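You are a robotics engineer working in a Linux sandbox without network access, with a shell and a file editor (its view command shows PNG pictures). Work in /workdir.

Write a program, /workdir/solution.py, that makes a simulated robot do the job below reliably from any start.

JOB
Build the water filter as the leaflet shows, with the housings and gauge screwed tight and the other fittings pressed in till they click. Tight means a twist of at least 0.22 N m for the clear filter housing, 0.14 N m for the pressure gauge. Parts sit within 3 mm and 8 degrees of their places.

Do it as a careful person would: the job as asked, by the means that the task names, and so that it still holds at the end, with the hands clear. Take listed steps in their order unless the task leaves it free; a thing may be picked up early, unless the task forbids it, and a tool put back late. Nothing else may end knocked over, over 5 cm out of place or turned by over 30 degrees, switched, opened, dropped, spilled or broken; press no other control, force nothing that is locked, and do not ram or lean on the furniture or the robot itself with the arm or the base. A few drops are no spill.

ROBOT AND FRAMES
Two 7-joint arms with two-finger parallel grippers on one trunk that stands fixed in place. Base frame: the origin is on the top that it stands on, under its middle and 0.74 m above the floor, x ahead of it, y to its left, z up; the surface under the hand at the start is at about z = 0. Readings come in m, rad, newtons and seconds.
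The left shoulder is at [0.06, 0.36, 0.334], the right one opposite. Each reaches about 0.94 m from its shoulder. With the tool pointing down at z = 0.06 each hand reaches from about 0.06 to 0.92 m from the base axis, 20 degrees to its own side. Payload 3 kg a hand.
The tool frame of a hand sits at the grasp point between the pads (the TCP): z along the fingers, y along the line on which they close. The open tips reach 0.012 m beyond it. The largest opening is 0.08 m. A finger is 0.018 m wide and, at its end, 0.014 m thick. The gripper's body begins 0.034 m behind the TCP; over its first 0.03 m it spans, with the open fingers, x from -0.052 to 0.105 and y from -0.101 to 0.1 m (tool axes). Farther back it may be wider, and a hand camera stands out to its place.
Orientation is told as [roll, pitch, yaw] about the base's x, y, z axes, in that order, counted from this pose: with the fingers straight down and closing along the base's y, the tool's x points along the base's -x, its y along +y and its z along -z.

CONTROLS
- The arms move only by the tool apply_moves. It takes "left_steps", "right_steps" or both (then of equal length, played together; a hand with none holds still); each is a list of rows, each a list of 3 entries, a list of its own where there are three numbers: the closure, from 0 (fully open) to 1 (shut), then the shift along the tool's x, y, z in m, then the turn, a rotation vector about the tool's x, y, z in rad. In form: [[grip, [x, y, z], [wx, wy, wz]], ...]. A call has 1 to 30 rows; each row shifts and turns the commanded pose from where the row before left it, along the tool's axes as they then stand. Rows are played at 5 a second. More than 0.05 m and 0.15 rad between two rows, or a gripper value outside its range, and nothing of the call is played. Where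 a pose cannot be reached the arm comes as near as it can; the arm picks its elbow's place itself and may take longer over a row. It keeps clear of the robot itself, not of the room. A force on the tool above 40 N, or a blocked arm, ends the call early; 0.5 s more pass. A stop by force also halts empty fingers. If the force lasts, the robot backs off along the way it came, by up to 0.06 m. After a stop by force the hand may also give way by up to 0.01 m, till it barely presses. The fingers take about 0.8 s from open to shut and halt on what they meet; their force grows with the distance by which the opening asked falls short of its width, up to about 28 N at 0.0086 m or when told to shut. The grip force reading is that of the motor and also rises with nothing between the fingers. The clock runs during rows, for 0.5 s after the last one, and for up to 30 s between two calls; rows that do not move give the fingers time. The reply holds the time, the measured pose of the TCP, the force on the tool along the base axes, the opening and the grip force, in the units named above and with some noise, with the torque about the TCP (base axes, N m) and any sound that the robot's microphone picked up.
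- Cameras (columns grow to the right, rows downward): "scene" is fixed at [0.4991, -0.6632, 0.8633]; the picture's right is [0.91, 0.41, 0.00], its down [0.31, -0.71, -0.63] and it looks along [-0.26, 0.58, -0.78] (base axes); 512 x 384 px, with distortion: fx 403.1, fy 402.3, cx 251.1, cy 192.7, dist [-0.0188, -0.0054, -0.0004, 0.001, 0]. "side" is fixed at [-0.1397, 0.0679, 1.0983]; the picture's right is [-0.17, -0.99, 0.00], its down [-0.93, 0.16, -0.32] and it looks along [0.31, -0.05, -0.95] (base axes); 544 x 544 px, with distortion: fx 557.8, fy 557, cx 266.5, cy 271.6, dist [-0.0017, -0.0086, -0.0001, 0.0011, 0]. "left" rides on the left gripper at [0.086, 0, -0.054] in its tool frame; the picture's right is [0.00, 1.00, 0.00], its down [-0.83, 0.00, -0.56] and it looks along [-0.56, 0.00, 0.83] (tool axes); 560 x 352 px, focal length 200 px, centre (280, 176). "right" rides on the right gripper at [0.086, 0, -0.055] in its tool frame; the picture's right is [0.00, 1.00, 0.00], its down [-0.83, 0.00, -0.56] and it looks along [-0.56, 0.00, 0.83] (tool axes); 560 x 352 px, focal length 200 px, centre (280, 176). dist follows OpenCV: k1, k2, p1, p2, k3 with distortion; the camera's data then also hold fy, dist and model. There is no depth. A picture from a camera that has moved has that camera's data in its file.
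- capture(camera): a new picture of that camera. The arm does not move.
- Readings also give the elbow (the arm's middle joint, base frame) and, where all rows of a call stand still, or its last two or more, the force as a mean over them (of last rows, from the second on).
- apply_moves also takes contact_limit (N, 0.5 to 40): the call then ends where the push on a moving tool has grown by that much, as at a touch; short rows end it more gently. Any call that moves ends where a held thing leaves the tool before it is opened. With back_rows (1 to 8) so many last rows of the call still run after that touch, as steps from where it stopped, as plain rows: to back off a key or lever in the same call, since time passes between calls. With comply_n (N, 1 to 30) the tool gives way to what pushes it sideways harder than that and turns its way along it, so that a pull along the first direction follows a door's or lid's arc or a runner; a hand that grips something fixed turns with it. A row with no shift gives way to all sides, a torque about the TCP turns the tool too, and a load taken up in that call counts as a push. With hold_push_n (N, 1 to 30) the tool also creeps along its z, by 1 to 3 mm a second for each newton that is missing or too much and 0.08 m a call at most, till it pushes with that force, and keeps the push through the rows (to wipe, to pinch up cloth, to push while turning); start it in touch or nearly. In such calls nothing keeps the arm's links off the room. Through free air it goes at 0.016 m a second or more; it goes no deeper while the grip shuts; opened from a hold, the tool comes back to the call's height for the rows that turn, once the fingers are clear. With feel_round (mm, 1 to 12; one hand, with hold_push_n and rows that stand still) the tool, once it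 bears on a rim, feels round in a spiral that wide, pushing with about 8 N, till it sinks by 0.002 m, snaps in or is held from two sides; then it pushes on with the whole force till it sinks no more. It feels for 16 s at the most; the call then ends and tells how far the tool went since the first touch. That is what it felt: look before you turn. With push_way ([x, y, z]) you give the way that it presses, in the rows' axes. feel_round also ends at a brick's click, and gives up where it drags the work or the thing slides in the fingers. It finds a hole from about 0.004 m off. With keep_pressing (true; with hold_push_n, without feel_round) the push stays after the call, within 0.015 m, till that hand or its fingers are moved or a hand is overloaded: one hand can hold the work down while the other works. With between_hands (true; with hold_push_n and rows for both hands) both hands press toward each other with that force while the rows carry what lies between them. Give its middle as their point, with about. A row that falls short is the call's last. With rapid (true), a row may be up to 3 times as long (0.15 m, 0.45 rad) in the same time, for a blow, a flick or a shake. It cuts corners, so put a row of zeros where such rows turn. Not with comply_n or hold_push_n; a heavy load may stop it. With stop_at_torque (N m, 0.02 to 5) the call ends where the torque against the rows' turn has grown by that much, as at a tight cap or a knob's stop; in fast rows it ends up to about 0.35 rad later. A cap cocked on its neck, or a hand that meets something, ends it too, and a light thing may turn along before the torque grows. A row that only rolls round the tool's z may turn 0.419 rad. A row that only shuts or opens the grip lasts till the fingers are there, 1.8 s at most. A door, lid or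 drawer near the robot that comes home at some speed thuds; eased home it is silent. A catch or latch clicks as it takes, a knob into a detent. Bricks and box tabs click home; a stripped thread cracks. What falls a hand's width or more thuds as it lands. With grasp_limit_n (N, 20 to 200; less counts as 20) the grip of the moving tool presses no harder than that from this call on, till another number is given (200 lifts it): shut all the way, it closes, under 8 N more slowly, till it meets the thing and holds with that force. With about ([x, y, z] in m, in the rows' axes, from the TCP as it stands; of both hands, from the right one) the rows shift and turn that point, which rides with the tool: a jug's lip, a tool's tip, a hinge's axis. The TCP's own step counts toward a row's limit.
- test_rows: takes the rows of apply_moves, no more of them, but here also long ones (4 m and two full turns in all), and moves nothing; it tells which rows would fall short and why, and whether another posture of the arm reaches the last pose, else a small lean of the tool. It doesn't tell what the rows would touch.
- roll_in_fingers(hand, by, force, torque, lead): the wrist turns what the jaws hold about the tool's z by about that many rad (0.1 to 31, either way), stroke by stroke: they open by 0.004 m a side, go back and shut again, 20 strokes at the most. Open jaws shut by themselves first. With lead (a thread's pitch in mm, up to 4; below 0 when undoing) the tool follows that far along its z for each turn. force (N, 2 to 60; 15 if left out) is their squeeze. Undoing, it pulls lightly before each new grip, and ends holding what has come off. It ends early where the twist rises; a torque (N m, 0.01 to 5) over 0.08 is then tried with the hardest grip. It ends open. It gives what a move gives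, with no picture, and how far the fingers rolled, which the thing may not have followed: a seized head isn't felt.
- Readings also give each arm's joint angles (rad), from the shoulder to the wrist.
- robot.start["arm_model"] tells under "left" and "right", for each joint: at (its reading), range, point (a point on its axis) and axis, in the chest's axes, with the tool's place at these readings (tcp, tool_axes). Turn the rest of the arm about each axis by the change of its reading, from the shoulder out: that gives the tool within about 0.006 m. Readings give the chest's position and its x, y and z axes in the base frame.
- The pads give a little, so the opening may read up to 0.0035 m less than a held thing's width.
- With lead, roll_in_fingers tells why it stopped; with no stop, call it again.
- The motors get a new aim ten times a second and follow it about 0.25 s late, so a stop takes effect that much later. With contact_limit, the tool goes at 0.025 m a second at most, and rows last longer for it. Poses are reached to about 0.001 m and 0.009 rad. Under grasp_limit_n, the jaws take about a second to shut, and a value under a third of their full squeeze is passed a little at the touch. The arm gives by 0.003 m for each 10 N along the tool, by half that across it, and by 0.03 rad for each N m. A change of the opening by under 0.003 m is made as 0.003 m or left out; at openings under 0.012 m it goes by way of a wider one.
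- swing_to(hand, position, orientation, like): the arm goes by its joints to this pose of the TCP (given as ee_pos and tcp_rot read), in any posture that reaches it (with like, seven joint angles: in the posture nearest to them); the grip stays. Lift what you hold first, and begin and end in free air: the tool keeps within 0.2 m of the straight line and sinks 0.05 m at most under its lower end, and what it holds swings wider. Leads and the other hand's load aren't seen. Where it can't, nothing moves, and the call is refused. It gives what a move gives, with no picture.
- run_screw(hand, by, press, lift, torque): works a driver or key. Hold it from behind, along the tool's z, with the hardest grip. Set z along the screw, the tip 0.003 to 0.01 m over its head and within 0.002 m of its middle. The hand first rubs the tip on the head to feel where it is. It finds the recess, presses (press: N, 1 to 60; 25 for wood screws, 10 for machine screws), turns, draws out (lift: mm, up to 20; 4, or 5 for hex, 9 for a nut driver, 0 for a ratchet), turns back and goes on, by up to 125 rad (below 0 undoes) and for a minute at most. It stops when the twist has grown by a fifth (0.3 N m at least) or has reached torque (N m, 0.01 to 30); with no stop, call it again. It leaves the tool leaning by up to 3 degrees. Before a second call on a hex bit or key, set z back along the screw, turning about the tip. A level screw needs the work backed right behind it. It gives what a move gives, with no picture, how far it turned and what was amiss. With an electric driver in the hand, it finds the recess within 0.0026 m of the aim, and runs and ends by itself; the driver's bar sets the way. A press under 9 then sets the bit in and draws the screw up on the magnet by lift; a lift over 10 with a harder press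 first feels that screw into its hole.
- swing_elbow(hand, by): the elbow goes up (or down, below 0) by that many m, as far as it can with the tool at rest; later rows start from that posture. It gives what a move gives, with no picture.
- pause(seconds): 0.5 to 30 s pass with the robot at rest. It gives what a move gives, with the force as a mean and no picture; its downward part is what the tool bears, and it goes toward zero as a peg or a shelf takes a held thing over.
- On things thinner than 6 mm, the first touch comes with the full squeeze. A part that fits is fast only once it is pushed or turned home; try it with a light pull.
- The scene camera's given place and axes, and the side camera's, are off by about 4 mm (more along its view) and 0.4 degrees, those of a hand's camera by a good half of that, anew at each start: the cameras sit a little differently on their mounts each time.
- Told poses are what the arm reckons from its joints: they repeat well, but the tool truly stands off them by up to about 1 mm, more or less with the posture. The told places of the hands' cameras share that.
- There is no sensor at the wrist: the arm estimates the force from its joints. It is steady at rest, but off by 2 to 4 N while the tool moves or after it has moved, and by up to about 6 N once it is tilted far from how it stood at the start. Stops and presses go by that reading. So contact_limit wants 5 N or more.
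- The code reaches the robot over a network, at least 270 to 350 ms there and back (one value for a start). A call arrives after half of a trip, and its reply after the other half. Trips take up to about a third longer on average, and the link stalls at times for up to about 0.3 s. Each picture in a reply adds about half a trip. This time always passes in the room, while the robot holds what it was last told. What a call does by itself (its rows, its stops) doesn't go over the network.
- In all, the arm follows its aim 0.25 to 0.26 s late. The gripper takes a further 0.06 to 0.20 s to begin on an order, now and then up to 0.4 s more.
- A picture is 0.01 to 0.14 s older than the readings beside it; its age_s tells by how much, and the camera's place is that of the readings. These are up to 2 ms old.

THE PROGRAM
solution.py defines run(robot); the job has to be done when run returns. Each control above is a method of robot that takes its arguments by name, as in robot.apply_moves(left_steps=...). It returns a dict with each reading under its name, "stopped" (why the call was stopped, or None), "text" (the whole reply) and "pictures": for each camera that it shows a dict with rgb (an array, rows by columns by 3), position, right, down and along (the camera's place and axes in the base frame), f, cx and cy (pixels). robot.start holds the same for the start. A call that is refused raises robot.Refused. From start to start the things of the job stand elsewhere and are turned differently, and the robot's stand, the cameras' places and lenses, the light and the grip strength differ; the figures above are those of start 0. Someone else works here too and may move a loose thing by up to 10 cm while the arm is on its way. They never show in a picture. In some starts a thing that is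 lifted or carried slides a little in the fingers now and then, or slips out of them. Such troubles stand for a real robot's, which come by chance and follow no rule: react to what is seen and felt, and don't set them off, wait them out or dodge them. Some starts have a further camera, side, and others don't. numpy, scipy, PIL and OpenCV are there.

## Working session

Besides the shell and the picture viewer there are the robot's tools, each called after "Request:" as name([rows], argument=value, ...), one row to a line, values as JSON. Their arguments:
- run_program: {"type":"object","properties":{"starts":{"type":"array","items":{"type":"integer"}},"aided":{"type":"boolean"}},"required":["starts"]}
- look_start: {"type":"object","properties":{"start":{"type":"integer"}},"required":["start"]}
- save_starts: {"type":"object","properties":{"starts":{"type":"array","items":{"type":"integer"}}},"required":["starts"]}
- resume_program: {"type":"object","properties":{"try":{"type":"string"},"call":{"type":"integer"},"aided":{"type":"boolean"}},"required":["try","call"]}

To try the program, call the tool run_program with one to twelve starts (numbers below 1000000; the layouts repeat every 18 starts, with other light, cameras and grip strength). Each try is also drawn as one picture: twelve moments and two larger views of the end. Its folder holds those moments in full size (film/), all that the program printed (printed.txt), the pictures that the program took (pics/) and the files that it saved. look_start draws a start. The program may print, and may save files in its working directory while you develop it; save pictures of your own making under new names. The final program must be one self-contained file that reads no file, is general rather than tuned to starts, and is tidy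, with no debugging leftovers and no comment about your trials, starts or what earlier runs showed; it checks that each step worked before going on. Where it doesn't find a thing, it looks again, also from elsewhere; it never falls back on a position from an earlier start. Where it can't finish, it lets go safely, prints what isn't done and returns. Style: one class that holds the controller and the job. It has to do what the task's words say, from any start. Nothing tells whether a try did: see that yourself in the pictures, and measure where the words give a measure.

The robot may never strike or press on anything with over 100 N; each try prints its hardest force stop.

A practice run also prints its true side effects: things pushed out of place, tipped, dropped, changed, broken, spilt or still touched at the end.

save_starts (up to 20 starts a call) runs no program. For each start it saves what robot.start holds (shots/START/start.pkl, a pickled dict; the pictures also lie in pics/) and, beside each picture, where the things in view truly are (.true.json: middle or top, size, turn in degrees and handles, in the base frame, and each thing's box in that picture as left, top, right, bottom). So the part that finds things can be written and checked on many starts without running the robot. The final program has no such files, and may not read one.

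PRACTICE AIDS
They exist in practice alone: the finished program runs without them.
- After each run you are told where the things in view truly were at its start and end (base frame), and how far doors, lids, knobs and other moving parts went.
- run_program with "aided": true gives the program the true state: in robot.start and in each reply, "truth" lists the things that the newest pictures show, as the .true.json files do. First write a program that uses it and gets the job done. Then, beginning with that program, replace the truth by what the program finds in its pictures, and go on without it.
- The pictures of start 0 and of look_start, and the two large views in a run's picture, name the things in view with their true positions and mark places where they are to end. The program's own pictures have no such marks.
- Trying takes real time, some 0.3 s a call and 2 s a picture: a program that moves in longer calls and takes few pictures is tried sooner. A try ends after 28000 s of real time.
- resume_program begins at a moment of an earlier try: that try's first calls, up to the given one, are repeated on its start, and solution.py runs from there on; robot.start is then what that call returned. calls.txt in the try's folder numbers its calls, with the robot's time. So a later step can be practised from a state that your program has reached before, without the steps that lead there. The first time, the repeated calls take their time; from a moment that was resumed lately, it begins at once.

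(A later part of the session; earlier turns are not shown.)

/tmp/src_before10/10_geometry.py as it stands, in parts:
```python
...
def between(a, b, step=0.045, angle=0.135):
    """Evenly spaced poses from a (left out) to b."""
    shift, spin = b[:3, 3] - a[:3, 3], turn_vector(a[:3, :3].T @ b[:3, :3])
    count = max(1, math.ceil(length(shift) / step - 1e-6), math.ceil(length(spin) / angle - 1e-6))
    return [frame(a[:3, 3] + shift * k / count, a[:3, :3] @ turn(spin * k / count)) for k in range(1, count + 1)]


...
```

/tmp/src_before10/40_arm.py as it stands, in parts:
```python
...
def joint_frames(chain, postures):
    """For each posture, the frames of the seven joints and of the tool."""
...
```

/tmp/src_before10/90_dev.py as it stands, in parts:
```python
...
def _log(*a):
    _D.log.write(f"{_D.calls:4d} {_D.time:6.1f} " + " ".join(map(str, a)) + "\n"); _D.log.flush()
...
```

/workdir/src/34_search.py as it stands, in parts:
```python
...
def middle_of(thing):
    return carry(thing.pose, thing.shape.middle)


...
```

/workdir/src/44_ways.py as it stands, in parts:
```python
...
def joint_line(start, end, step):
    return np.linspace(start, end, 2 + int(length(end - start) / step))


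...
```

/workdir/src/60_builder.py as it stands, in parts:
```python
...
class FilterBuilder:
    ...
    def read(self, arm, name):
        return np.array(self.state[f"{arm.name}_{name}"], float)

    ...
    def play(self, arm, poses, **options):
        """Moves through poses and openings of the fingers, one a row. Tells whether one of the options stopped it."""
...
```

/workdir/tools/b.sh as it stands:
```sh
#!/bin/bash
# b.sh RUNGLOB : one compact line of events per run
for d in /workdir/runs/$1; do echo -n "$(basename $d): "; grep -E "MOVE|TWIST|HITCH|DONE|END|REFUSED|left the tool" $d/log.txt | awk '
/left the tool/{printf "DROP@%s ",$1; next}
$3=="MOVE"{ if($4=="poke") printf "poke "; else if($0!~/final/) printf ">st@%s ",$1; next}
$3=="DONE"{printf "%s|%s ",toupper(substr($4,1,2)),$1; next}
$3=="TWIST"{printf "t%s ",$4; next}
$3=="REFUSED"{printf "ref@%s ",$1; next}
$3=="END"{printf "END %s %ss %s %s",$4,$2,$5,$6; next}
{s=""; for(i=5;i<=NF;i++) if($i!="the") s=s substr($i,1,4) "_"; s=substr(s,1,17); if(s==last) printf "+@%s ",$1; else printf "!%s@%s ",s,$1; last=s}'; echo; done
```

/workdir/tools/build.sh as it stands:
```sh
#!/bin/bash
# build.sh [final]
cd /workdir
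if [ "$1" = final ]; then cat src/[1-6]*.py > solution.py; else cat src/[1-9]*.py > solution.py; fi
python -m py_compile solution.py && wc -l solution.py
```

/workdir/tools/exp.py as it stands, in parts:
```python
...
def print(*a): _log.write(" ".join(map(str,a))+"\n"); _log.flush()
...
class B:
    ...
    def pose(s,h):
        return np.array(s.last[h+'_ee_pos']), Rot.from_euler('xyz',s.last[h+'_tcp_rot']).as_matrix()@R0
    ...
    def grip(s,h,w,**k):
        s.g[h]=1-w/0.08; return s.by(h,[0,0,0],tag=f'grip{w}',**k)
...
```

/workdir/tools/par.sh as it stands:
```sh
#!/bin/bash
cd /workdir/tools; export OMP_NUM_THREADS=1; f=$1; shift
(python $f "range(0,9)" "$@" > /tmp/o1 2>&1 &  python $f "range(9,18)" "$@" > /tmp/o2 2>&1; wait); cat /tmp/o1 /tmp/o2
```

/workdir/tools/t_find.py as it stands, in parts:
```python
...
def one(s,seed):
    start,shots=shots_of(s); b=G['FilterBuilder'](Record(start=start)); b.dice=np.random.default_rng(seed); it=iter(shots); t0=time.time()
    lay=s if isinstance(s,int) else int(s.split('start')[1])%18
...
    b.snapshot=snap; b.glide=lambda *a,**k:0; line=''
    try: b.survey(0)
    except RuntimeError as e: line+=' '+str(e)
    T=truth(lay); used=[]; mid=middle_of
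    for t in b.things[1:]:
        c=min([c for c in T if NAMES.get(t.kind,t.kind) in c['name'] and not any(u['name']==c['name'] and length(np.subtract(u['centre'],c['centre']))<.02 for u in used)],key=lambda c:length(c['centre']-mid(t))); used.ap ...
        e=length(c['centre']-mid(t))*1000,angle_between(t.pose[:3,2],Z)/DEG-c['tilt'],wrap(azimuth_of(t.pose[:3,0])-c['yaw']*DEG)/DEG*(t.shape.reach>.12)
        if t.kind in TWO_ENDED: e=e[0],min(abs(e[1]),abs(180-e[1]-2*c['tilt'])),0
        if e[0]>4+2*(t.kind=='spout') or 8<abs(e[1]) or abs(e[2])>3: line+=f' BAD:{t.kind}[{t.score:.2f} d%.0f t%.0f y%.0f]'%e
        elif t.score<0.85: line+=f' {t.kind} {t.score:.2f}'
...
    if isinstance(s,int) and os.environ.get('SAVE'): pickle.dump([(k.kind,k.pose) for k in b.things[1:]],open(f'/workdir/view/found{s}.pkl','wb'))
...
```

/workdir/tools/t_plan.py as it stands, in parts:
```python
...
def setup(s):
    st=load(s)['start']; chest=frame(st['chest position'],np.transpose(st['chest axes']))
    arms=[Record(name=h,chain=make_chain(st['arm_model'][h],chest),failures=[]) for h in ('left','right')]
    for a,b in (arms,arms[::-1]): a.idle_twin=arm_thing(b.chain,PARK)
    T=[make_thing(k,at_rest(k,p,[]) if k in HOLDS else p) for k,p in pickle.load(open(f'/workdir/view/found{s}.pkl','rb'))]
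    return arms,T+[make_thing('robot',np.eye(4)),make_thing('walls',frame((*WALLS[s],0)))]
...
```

```bash
cd /workdir/tools; cat /tmp/new.txt | cut -c1-200
```

```text
0 28s  ri: ri:R45/45=11*~ ri:R45/45=16*~ cr: bl: gr: ho: ho: ho: el:R30/60=40*S>R0/0=13*S>L20/20=7* ga:R51/0=12S>L30/30=4 st:R30/30=8 kn:L7/0=14*>R15/75=8 sp:
1 29s  ri: ri: ri:R30/30=7~ cr: bl: gr: ho: ho: ho:L12/0=9>L15/75=5 el:L30/60=13*S>L30/30=3 ga: st: kn: sp:
2 15s  ri: ri:R30/30=6 ri:R30/30=7~ cr: bl: gr: ho: ho: ho: el:L45/45=18*~S>R30/30=3 ga: st: kn: sp:
3 21s  ri: ri:R30/30=7~ ri:R30/30=7~ cr: bl: gr: ho: ho: ho:R30/90=17*~ el:L24/66=18*S>R10/10=5 ga: st: kn: sp:
4 18s  ri: ri:R30/30=8~ ri:L45/45=8~ cr: bl: gr: ho: ho: ho: el:L25/66=19*S>R10/10=6 ga: st: kn: sp:
5 14s  ri: ri: ri: cr: bl: gr: ho: ho:L0/0=9~P>L15/75=5 ho:XXXXX el:L30/60=11S>L25/25=3 ga: st: kn: sp:
6 29s  ri:L45/45=8~ ri:L45/45=9~ ri:R15/15=11*~ cr: bl: gr: ho: ho:L0/90=7~ ho:L15/90=10~ el:L30/60=16*S>R10/10=7* ga: st: kn: sp:
7 21s  ri: ri: ri:R30/30=6 cr: bl: gr: ho: ho: ho: el:L0/0=15*>L30/60=12*S>R25/25=2 ga: st: kn: sp:
8 11s  ri: ri: ri: cr: bl: gr: ho: ho: ho:R30/30=10~P>L45/45=5 el:L9/60=10S>L20/20=4 ga: st: kn: sp:
9 29s  ri: ri:R30/30=7~ ri:R30/30=8~ cr: bl: gr: ho: ho: ho: el:R0/0=23*>L48/42=13*S>R25/25=3 ga: st: kn:L38/60=10*~ sp:
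10 23s  ri: ri:L30/30=7~ ri:R45/45=9~ cr: bl: gr: ho: ho: ho:L21/75=8 el:L30/60=14*~S>R10/10=2 ga: st: kn:R50/75=13*~ sp:
11 16s  ri: ri: ri:R30/30=7~ cr: bl: gr: ho: ho: ho: el:L31/60=16*~S>L30/30=5 ga: st: kn: sp:
12 18s  ri: ri: ri: cr: bl: gr: ho: ho: ho: el:L31/60=16*~S>R25/25=2 ga: st:R9/75=8 kn: sp:
13 18s  ri: ri:L45/45=9~ ri:R45/45=10*~ cr: bl: gr: ho: ho: ho: el:L24/66=15*S>L15/15=3 ga: st: kn: sp:
14 19s  ri: ri: ri: cr: bl: gr: ho: ho: ho: el:L31/60=13*~S>R25/25=2 ga: st: kn: sp:
15 23s  ri: ri: ri:R30/30=7~ cr: bl: gr: ho: ho: ho: el:R30/60=13*S>L45/45=5 ga: st: kn: sp:
16 9s  ri: ri:R30/30=7~ ri:L30/30=7~ cr: bl: gr: ho: ho: ho: el:L30/60=10S>R30/30=2 ga: st: kn: sp:
17 28s  ri: ri: ri:R30/30=7~ cr: bl: gr: ho: ho:L0/0=8P>R15/75=5 ho:L0/0=8~P>L15/75=5 el:L27/66=15*S>L30/30=2 ga: st: kn: sp:
```

```bash
cd /workdir/tools; ./b.sh "019_start5"; ./b.sh 021_start113; grep "MOVE housing" ../runs/021_start113/log.txt ../runs/019_start5/log.txt | cut -c1-220; export OMP_NUM_THREADS=1;  cat > /tmp/a.py <<'E'
from t_plan import *
arms,T=setup(5)
for t in T: print(t.kind,middle_of(t)*1000,t.pose[:3,2])
E
python < /tmp/a.py | grep -E "hous|base|wall|leaf"
```

```text
019_start5: RI|45 RI|62 poke poke poke RI|108 CR|126 BL|144 GR|160 t0.61 HO|195 >st@195 t0.49 HO|252 poke !hous_is_not_wher_@259 >st@269 t0.32 t0.41 HO|334 >st@334 !elbo_need_anot_st@346 >st@346 EL|371 t0.82 GA|446 ST|465 KN|482 SP|514 END 14 1157.1s cpu96 real2522
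021_start113: poke poke poke poke RI|89 !elbo_is_not_wher_@95 RI|120 RI|140 !crea_need_anot_st@154 +@156 +@158 +@160 +@164 +@167 >st@167 +@169 >st@169 +@171 >st@171 +@173 !crea_is_not_wher_@177 CR|201 BL|219 GR|235 t0.56 HO|270 >st@270 t0.29 t0.21 t0.74 HO|342 poke !hous_is_not_wher_@349 poke +@365 >st@374 t0.14 t0.50 HO|437 >st@437 EL|470 t0.48 GA|545 ST|563 KN|580 SP|597 END 14 1276.6s cpu74 real2270
../runs/021_start113/log.txt: 235  403.9 MOVE housing left [463.0 366.1 118.0] tilt0 op49 c0.1 -> left [195.8 0.1 155.3] tilt0 op49 c0.1 final w31 z110 gc0.0 cpu39 real759
../runs/021_start113/log.txt: 270  496.6 MOVE housing left [522.9 281.6 35.2] tilt0 op79 c0.1 -> left [432.5 -64.4 35.2] tilt0 op79 c6.9  w55 z14 gc1.5 cpu44 real991
../runs/021_start113/log.txt: 287  527.4 MOVE housing right [431.5 -159.7 27.1] tilt15 op49 c1.2 -> right [277.4 23.2 155.2] tilt75 op49 c2.9 final w31 z110 gc0.8 cpu45 real1030
../runs/021_start113/log.txt: 374  746.5 MOVE housing right [515.2 200.8 37.8] tilt33 op65 c8.0 -> right [398.2 -216.9 46.1] tilt30 op79 c11.8  w55 z17 gc1.5 cpu61 real1435
../runs/021_start113/log.txt: 390  783.0 MOVE housing left [309.1 -224.2 37.4] tilt0 op49 c0.6 -> left [360.2 45.1 152.5] tilt90 op49 c5.0 final w31 z107 gc0.0 cpu62 real1476
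../runs/019_start5/log.txt: 160  291.2 MOVE housing left [463.2 367.0 118.0] tilt0 op49 c0.1 -> left [196.1 1.3 155.5] tilt0 op49 c0.1 final w31 z110 gc0.0 cpu50 real622
../runs/019_start5/log.txt: 195  382.4 MOVE housing left [523.0 282.9 36.5] tilt1 op79 c0.1 -> left [312.4 -213.3 43.3] tilt0 op79 c7.8  w55 z14 gc1.5 cpu56 real816
../runs/019_start5/log.txt: 212  414.7 MOVE housing left [408.1 -214.9 35.3] tilt15 op49 c1.8 -> left [280.6 21.4 155.4] tilt75 op49 c2.9 final w31 z110 gc0.8 cpu58 real862
../runs/019_start5/log.txt: 269  577.0 MOVE housing right [520.8 124.5 38.0] tilt32 op71 c8.2 -> right [393.6 -213.3 45.2] tilt15 op79 c9.4  w55 z16 gc1.5 cpu74 real1188
../runs/019_start5/log.txt: 287  619.6 MOVE housing left [302.7 -215.0 35.3] tilt0 op49 c0.4 -> left [363.9 42.5 152.6] tilt90 op49 c5.0 final w31 z107 gc0.0 cpu76 real1242
base [285.34  -1.39  28.  ] [0. 0. 1.]
leaflet [642.83 -10.03 131.12] [0. 0. 1.]
housing [565.44 281.63  27.3 ] [ 1.   -0.01 -0.  ]
housing [463.34 366.77  63.65] [-0. -0.  1.]
housing [526.19 114.1   27.3 ] [ 0.01 -1.   -0.  ]
walls [209. -47. 750.] [0. 0. 1.]
```

```bash
cd /workdir/runs; grep -B1 "HITCH.*slipped" 01[89]*/log.txt 02[0-3]*/log.txt | grep -v "^--" | sed -E 's/ e\[.*op / op /; s/log.txt//; s/RuntimeError//' | cut -c1-190; cd ../tools; ./par.sh t_find.py 0 "0*" | tail -30
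```

```text
018_start1/- 173  259.1   . l swing  [254.3 -287.8 161.0] op 0.0 dq1.49 ! stopped (left hand): the held thing left the tool; the commanded pose is now the measured one
018_start1/: 173  259.1 HITCH  the green slipped out of the fingers 
018_start12/- 170  262.4   . r 4  [297.6 -548.6 222.8] op 0.0  ! stopped in row 4 (right hand): the held thing left the tool; the commanded pose is now the measured one
018_start12/: 170  262.4 HITCH  the green slipped out of the fingers 
018_start15/- 207  319.0   . l swing  [356.3 68.1 266.9] op 0.0 dq0.46 ! heard: thud stopped (left hand): the held thing left the tool; the commanded pose is now the measured one
018_start15/: 207  319.0 HITCH  the housing slipped out of the fingers 
018_start15/- 227  355.0   . l 5  [510.0 482.8 203.0] op 0.0  ! stopped in row 4 (left hand): the held thing left the tool; the commanded pose is now the measured one
018_start15/: 227  355.0 HITCH  the housing slipped out of the fingers 
018_start7/-  81  134.2   . l swing  [315.0 184.8 182.6] op 0.0 dq1.43 ! stopped (left hand): the held thing left the tool; the commanded pose is now the measured one
018_start7/:  81  134.2 HITCH  the ring slipped out of the fingers 
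018_start7/- 168  272.6   . r 3  [343.7 -404.7 230.2] op 9.6  ! stopped in row 3 (right hand): the held thing left the tool; the commanded pose is now the measured one
018_start7/: 168  272.6 HITCH  the black slipped out of the fingers 
018_start7/- 785 1585.4   . r swing  [419.7 -447.3 332.3] op 0.0 dq0.03 ! heard: thud stopped (right hand): the held thing left the tool; the commanded pose is now the measured one
018_start7/: 785 1585.4 HITCH  the spout slipped out of the fingers 
019_start0/-  37   85.3   . r 3  [171.0 171.9 55.4] op 0.0  ! stopped in row 3 (right hand): the held thing left the tool; the commanded pose is now the measured one
019_start0/:  37   85.3 HITCH  the ring slipped out of the fingers 
019_start11/- 331  778.5   . r swing  [413.3 242.9 153.5] op 0.0 dq0.28 ! heard: thud stopped (right hand): the held thing left the tool; the commanded pose is now the measured one
019_start11/: 331  778.5 HITCH  the elbow slipped out of the fingers 
019_start11/- 350  823.2   . l swing  [424.4 263.7 156.9] op 0.0 dq1.35 ! heard: thud stopped (left hand): the held thing left the tool; the commanded pose is now the measured one
019_start11/: 350  823.2 HITCH  the elbow slipped out of the fingers 
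019_start14/- 381  889.4   . r swing  [389.0 224.2 199.5] op 0.0 dq0.09 ! heard: thud stopped (right hand): the held thing left the tool; the commanded pose is now the measured one
019_start14/: 381  889.4 HITCH  the elbow slipped out of the fingers 
019_start17/- 354  816.6   . l 3  [355.1 413.9 70.0] op 0.0  ! stopped in row 3 (left hand): the held thing left the tool; the commanded pose is now the measured one
019_start17/: 354  816.6 HITCH  the elbow slipped out of the fingers 
019_start3/- 144  267.1   . r swing  [359.9 223.8 119.6] op 0.0 dq1.67 ! stopped (right hand): the held thing left the tool; the commanded pose is now the measured one
019_start3/: 144  267.1 HITCH  the ring slipped out of the fingers 
019_start4/- 171  309.9   . r 3  [428.9 227.2 257.6] op 0.0  ! stopped in row 3 (right hand): the held thing left the tool; the commanded pose is now the measured one
019_start4/: 171  309.9 HITCH  the housing slipped out of the fingers 
019_start6/- 267  608.1   . l swing  [414.9 123.7 200.8] op 0.0 dq2.15 ! heard: thud stopped (left hand): the held thing left the tool; the commanded pose is now the measured one
019_start6/: 267  608.1 HITCH  the housing slipped out of the fingers 
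020_start100/-  75  160.0   . r 2  [279.2 -81.3 102.0] op 0.0  ! stopped in row 2 (right hand): the held thing left the tool; the commanded pose is now the measured one
020_start100/:  75  160.0 HITCH  the ring slipped out of the fingers 
020_start103/- 270  647.5   . l 3  [375.6 526.3 158.1] op 0.0  ! heard: thud stopped in row 3 (left hand): the held thing left the tool; the commanded pose is now the measured one
020_start103/: 270  647.5 HITCH  the elbow slipped out of the fingers 
020_start92/- 214  454.9   . l swing  [488.5 366.8 197.7] op 0.0 dq2.44 ! heard: thud stopped (left hand): the held thing left the tool; the commanded pose is now the measured one
020_start92/: 214  454.9 HITCH  the housing slipped out of the fingers 
020_start98/- 267  578.9   . l 3  [487.8 305.3 179.6] op 0.0  ! stopped in row 3 (left hand): the held thing left the tool; the commanded pose is now the measured one
020_start98/: 267  578.9 HITCH  the housing slipped out of the fingers 
021_start108/-  95  185.2   . l 3  [181.1 388.5 133.5] op 0.0  ! stopped in row 3 (left hand): the held thing left the tool; the commanded pose is now the measured one
021_start108/:  95  185.2 HITCH  the ring slipped out of the fingers 
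021_start114/- 357  836.9   . l swing  [340.0 -83.6 184.1] op 0.0 dq0.40 ! heard: thud stopped (left hand): the held thing left the tool; the commanded pose is now the measured one
021_start114/: 357  836.9 HITCH  the elbow slipped out of the fingers 
021_start125/- 350  781.8   . l 4 {'contact_limit': 8} [359.5 421.4 43.5] op 0.0 
021_start125/: 350  781.8 HITCH  the elbow slipped out of the fingers 
023_start108/- 555 1235.9   . r 3  [426.4 304.2 164.4] op 0.0  ! heard: thud stopped in row 3 (right hand): the held thing left the tool; the commanded pose is now the measured one
023_start108/: 555 1235.9 HITCH  the knob slipped out of the fingers 
020_start102 13s  BAD:stopper[1.00 d6 t-90 y0]
021_start108 13s  housing 0.82
021_start113 13s  housing 0.83
023_start108 13s  housing 0.84
023_start138 14s  BAD:stopper[0.89 d0 t-15 y-0]
019_start5 15s  housing 0.78
024_start149 12s  housing 0.82
```

```bash
cd /workdir/tools; cat t_find.py; grep "search stopper" ../runs/02*/log.txt | awk '$2<29' | sed -E 's/.*runs.(.*).log.txt: +[0-9]+ +[0-9.]+ +search stopper/\1/' | awk '$NF!~/\/0$/' 
```

```text
"""t_find.py range [seed] [runs]: the builder's survey on recorded pictures (005/006 by layout, or the given runs)"""
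import sys,time,glob,os
from lib import *
import replay
G={}
for f in sorted(glob.glob('/workdir/src/[1-6]*.py')): exec(compile(open(f).read(),f,'exec'),G)
NAMES={'grey board':'grey parts','blue board':'blue parts'}
def shots_of(s):
    if isinstance(s,int): d=load(s); return d['start'],[(x['pic'],x['read']) for x in d['shots']]
    f=open(f'/workdir/runs/{s}/replies.pkl','rb'); R=[pickle.load(f) for _ in range(29)]; out=[]
    for n,k,r in R[:60]:
        if n=='capture': out.append((list(replay.dec(r)['pictures'].values())[0],last))
        else: last=r
    return R[0][2],out[:12]
def gained(p):
    g=float(os.environ.get('GAIN',1)); im=p['rgb']*g
    if g<1: im=im+np.random.default_rng(0).normal(0,1.5,im.shape)
    return {**p,'rgb':np.uint8(im.clip(0,255)+.5*(g<1))}
def one(s,seed):
    start,shots=shots_of(s); b=G['FilterBuilder'](Record(start=start)); b.dice=np.random.default_rng(seed); it=iter(shots); t0=time.time()
    lay=s if isinstance(s,int) else int(s.split('start')[1])%18
    def snap(arm): p,b.state=next(it); p=gained(p); return p,arm.mount,b.tool(arm),float(b.read(arm,'opening'))
    b.snapshot=snap; b.glide=lambda *a,**k:0; line=''
    try: b.survey(0)
    except RuntimeError as e: line+=' '+str(e)
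    T=truth(lay); used=[]; mid=middle_of
    for t in b.things[1:]:
        c=min([c for c in T if NAMES.get(t.kind,t.kind) in c['name'] and not any(u['name']==c['name'] and length(np.subtract(u['centre'],c['centre']))<.02 for u in used)],key=lambda c:length(c['centre']-mid(t))); used.append(c)
        e=length(c['centre']-mid(t))*1000,angle_between(t.pose[:3,2],Z)/DEG-c['tilt'],wrap(azimuth_of(t.pose[:3,0])-c['yaw']*DEG)/DEG*(t.shape.reach>.12)
        if t.kind in TWO_ENDED: e=e[0],min(abs(e[1]),abs(180-e[1]-2*c['tilt'])),0
        if e[0]>4+2*(t.kind=='spout') or 8<abs(e[1]) or abs(e[2])>3: line+=f' BAD:{t.kind}[{t.score:.2f} d%.0f t%.0f y%.0f]'%e
        elif t.score<0.85: line+=f' {t.kind} {t.score:.2f}'
    if line or b.missing: print(s,f'{time.time()-t0:.0f}s',line,*['MISSING:'+t.kind for t in b.missing],flush=True)
    if isinstance(s,int) and os.environ.get('SAVE'): pickle.dump([(k.kind,k.pose) for k in b.things[1:]],open(f'/workdir/view/found{s}.pkl','wb'))
if __name__=='__main__':
    runs=sorted(os.path.basename(d) for d in glob.glob('/workdir/runs/'+sys.argv[3]) if os.path.basename(d)>'018') if len(sys.argv)>3 else None
    r=eval(sys.argv[1])
    for s in (runs[bool(r[0])::2] if runs else r): one(s,int(sys.argv[2]) if len(sys.argv)>2 else 0)
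020_start102 s0.91 f0.60 [344.9 174.2 10.1] err[-0.1 -4.8 -5.9] tilt 8.1/90
023_start138 s0.80 f0.50 [345.2 179.3 16.8] err[0.2 0.3 0.8] tilt 76.7/90
```

```bash
cd /workdir/runs; grep "fit approach stopper" 01[89]*/log.txt 02*/log.txt | sed -E 's/.log.txt: +([0-9]+) +[0-9.]+ +fit approach stopper/ \1/; s/ d\[[^]]*\] \[[^]]*\]//; s/_start/ /' | awk '{ if ($NF!~/\/[0-9]$/ || substr($4,2)+0<0.8) print }' | awk '{printf "%s%s", $0, (NR%2? " | ":"\n")}'
```

```text
018 12 599 s1.05 f0.66 err[0.8 0.9 0.0] tilt 84.9/90 | 018 12 601 s1.03 f0.63 err[0.7 0.9 -0.0] tilt 85.5/90
019 14 542 s0.52 f0.44 err[-15.2 49.0 8.0] tilt 0.1/90 | 019 14 544 s0.52 f0.45 err[-15.6 48.3 8.0] tilt 0.1/90
019 14 573 s0.96 f0.61 err[-0.2 -1.4 0.1] tilt 91.4/90 | 019 14 575 s0.99 f0.66 err[-0.2 -1.8 0.1] tilt 90.7/90
020 102 399 s1.02 f0.60 err[-1.4 -5.7 -3.5] tilt 0.2/90 | 020 102 401 s0.89 f0.53 err[-1.7 -5.6 -3.5] tilt 0.4/90
020 102 401 s0.89 f0.53 err[-1.7 -5.6 -3.5] tilt 0.4/90 | 020 102 415 s1.04 f0.63 err[0.7 1.6 -0.1] tilt 89.9/90
020 102 417 s1.06 f0.70 err[0.5 2.0 -0.1] tilt 89.5/90 | 020 98 441 s0.50 f0.45 err[-82.5 -61.6 4.5] tilt 0.4/90
020 98 441 s0.50 f0.45 err[-82.5 -61.6 4.5] tilt 0.4/90 | 020 98 456 s1.00 f0.65 err[0.2 -0.8 -0.0] tilt 82.1/90
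020 98 458 s0.97 f0.64 err[0.3 -0.7 0.0] tilt 82.2/90 | 023 138 404 s0.89 f0.56 err[-0.7 0.6 0.1] tilt 76.9/90
023 138 404 s0.94 f0.62 err[-0.6 1.5 0.1] tilt 76.8/90 | 023 138 406 s0.92 f0.59 err[-0.8 1.1 0.1] tilt 77.1/90
024 145 91 s0.74 f0.46 err[-0.0 -1.3 0.5] tilt 93.3/90 | 024 145 91 s0.75 f0.50 err[-0.0 -0.4 0.5] tilt 93.2/90
024 145 93 s0.74 f0.50 err[-0.1 -1.0 0.4] tilt 93.0/90 | 024 145 93 s0.75 f0.50 err[-0.1 -0.7 0.5] tilt 92.9/90
024 145 107 s0.36 f0.23 err[-2.2 -7.5 0.2] tilt 89.9/90 | 024 145 107 s1.00 f0.68 err[-1.1 -2.0 0.2] tilt 89.9/90
024 145 109 s1.02 f0.69 err[-1.3 -1.5 -0.1] tilt 89.6/90 | 024 147 134 s0.91 f0.61 err[-0.3 -1.6 3.2] tilt 91.2/90
024 147 136 s0.83 f0.54 err[-0.3 -2.1 3.1] tilt 91.2/90 | 024 147 136 s0.83 f0.54 err[-0.3 -2.1 3.1] tilt 91.2/90
024 147 153 s0.19 f0.21 err[10.1 0.3 3.3] tilt 90.0/90 | 024 147 153 s0.80 f0.48 err[1.4 -1.6 3.3] tilt 90.2/90
024 147 155 s0.79 f0.49 err[1.5 -2.1 3.3] tilt 90.3/90 | 024 147 155 s0.79 f0.49 err[1.5 -2.1 3.3] tilt 90.3/90
024 147 157 s0.88 f0.55 err[1.4 -2.1 3.3] tilt 90.2/90 | 024 147 157 s0.88 f0.55 err[1.4 -2.1 3.3] tilt 90.2/90
024 151 163 s0.80 f0.58 err[-0.4 -0.1 -0.1] tilt 89.4/90 | 024 151 163 s0.80 f0.58 err[-0.4 0.0 -0.1] tilt 89.4/90
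024 151 165 s0.86 f0.62 err[-0.4 0.2 -0.1] tilt 89.5/90 | 024 151 165 s0.86 f0.62 err[-0.4 0.2 -0.1] tilt 89.5/90
024 151 179 s1.04 f0.66 err[-0.6 -0.8 0.2] tilt 90.1/90 | 024 151 181 s1.08 f0.75 err[-0.2 -1.1 -0.0] tilt 89.5/90
024 152 100 s0.85 f0.53 err[0.2 -0.7 0.7] tilt 93.9/90 | 024 152 100 s0.85 f0.53 err[0.2 -0.7 0.7] tilt 93.9/90
024 152 102 s0.86 f0.54 err[-0.1 -0.8 0.6] tilt 93.7/90 | 024 152 102 s0.86 f0.54 err[-0.1 -0.8 0.6] tilt 93.7/90
024 152 115 s0.31 f0.21 err[-2.9 -5.6 5.0] tilt 90.4/90 | 024 152 115 s0.85 f0.54 err[3.8 2.1 5.0] tilt 90.2/90
024 152 117 s0.65 f0.36 err[5.0 3.1 7.9] tilt 90.3/90 | 024 152 117 s0.79 f0.50 err[7.7 4.3 7.9] tilt 89.8/90
024 152 119 s0.39 f0.25 err[5.3 3.3 7.9] tilt 90.4/90 | 024 152 119 s0.45 f0.32 err[8.0 4.3 7.9] tilt 90.2/90
024 152 139 s0.69 f0.48 err[-0.7 0.8 0.6] tilt 93.4/90 | 024 152 139 s0.68 f0.47 err[-0.6 0.8 0.6] tilt 93.4/90
024 152 141 s0.78 f0.50 err[-1.1 0.8 0.6] tilt 93.3/90 | 024 152 141 s0.78 f0.50 err[-1.1 0.8 0.6] tilt 93.3/90
024 152 156 s0.73 f0.46 err[-0.6 1.8 0.1] tilt 90.4/90 | 024 152 156 s0.73 f0.46 err[-0.6 1.8 0.1] tilt 90.4/90
024 152 158 s0.82 f0.49 err[-0.9 1.7 -0.1] tilt 90.6/90 | 024 152 158 s0.82 f0.49 err[-0.9 1.7 -0.1] tilt 90.6/90
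024 158 90 s0.83 f0.57 err[-0.1 0.5 -0.2] tilt 89.0/90 | 024 158 90 s0.83 f0.57 err[-0.1 0.5 -0.2] tilt 89.0/90
024 158 92 s0.86 f0.56 err[-0.2 0.6 -0.2] tilt 89.0/90 | 024 158 92 s0.86 f0.56 err[-0.2 0.6 -0.2] tilt 89.0/90
024 158 108 s0.59 f0.32 err[-1.2 -0.9 1.5] tilt 90.0/90 | 024 158 108 s0.67 f0.39 err[-2.8 -1.3 1.5] tilt 90.0/90
024 158 110 s0.58 f0.33 err[-1.6 -0.0 -0.1] tilt 90.0/90 | 024 158 110 s0.70 f0.46 err[-4.0 -0.3 -0.1] tilt 89.6/90
```

```bash
cd /workdir; cat > src/95_exp.py <<'E'
def DEV_SETUP(b):
    d = np.random.default_rng(int(_os.getcwd().split('start')[-1]) if 'start' in _os.getcwd() else int(_os.environ['START']))
    due = {str(d.choice(['ring', 'cream', 'black', 'green', 'housing'])), *map(str, d.choice(['elbow', 'gauge', 'stopper', 'knob', 'spout'], 2, replace=False, p=[.1, .2, .2, .2, .3]))}
    swing = b.swing
    def swing2(arm, rung):
        if arm.part and arm.part.kind in due:
            due.remove(arm.part.kind); f = np.clip(d.uniform(-0.3, 1.2), 0, 1); start = b.read(arm, "joint angles")
            _log('EXPDROP', arm.part.kind, '%.2f' % f)
            tools = [arm.aim, *joint_frames(arm.chain, joint_line(start, start + f * (rung.posture - start), 0.08))[1:, 7]]
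            b.play(arm, [pose for p, q in zip(tools, tools[1:]) for pose in between(p, q)] + [min(0.08, arm.grip.width + 0.02), tools[-1], tools[-1], tools[-1], 0])
        return swing(arm, rung)
    b.swing = swing2
E
tools/build.sh
```

```text
2461 solution.py
```

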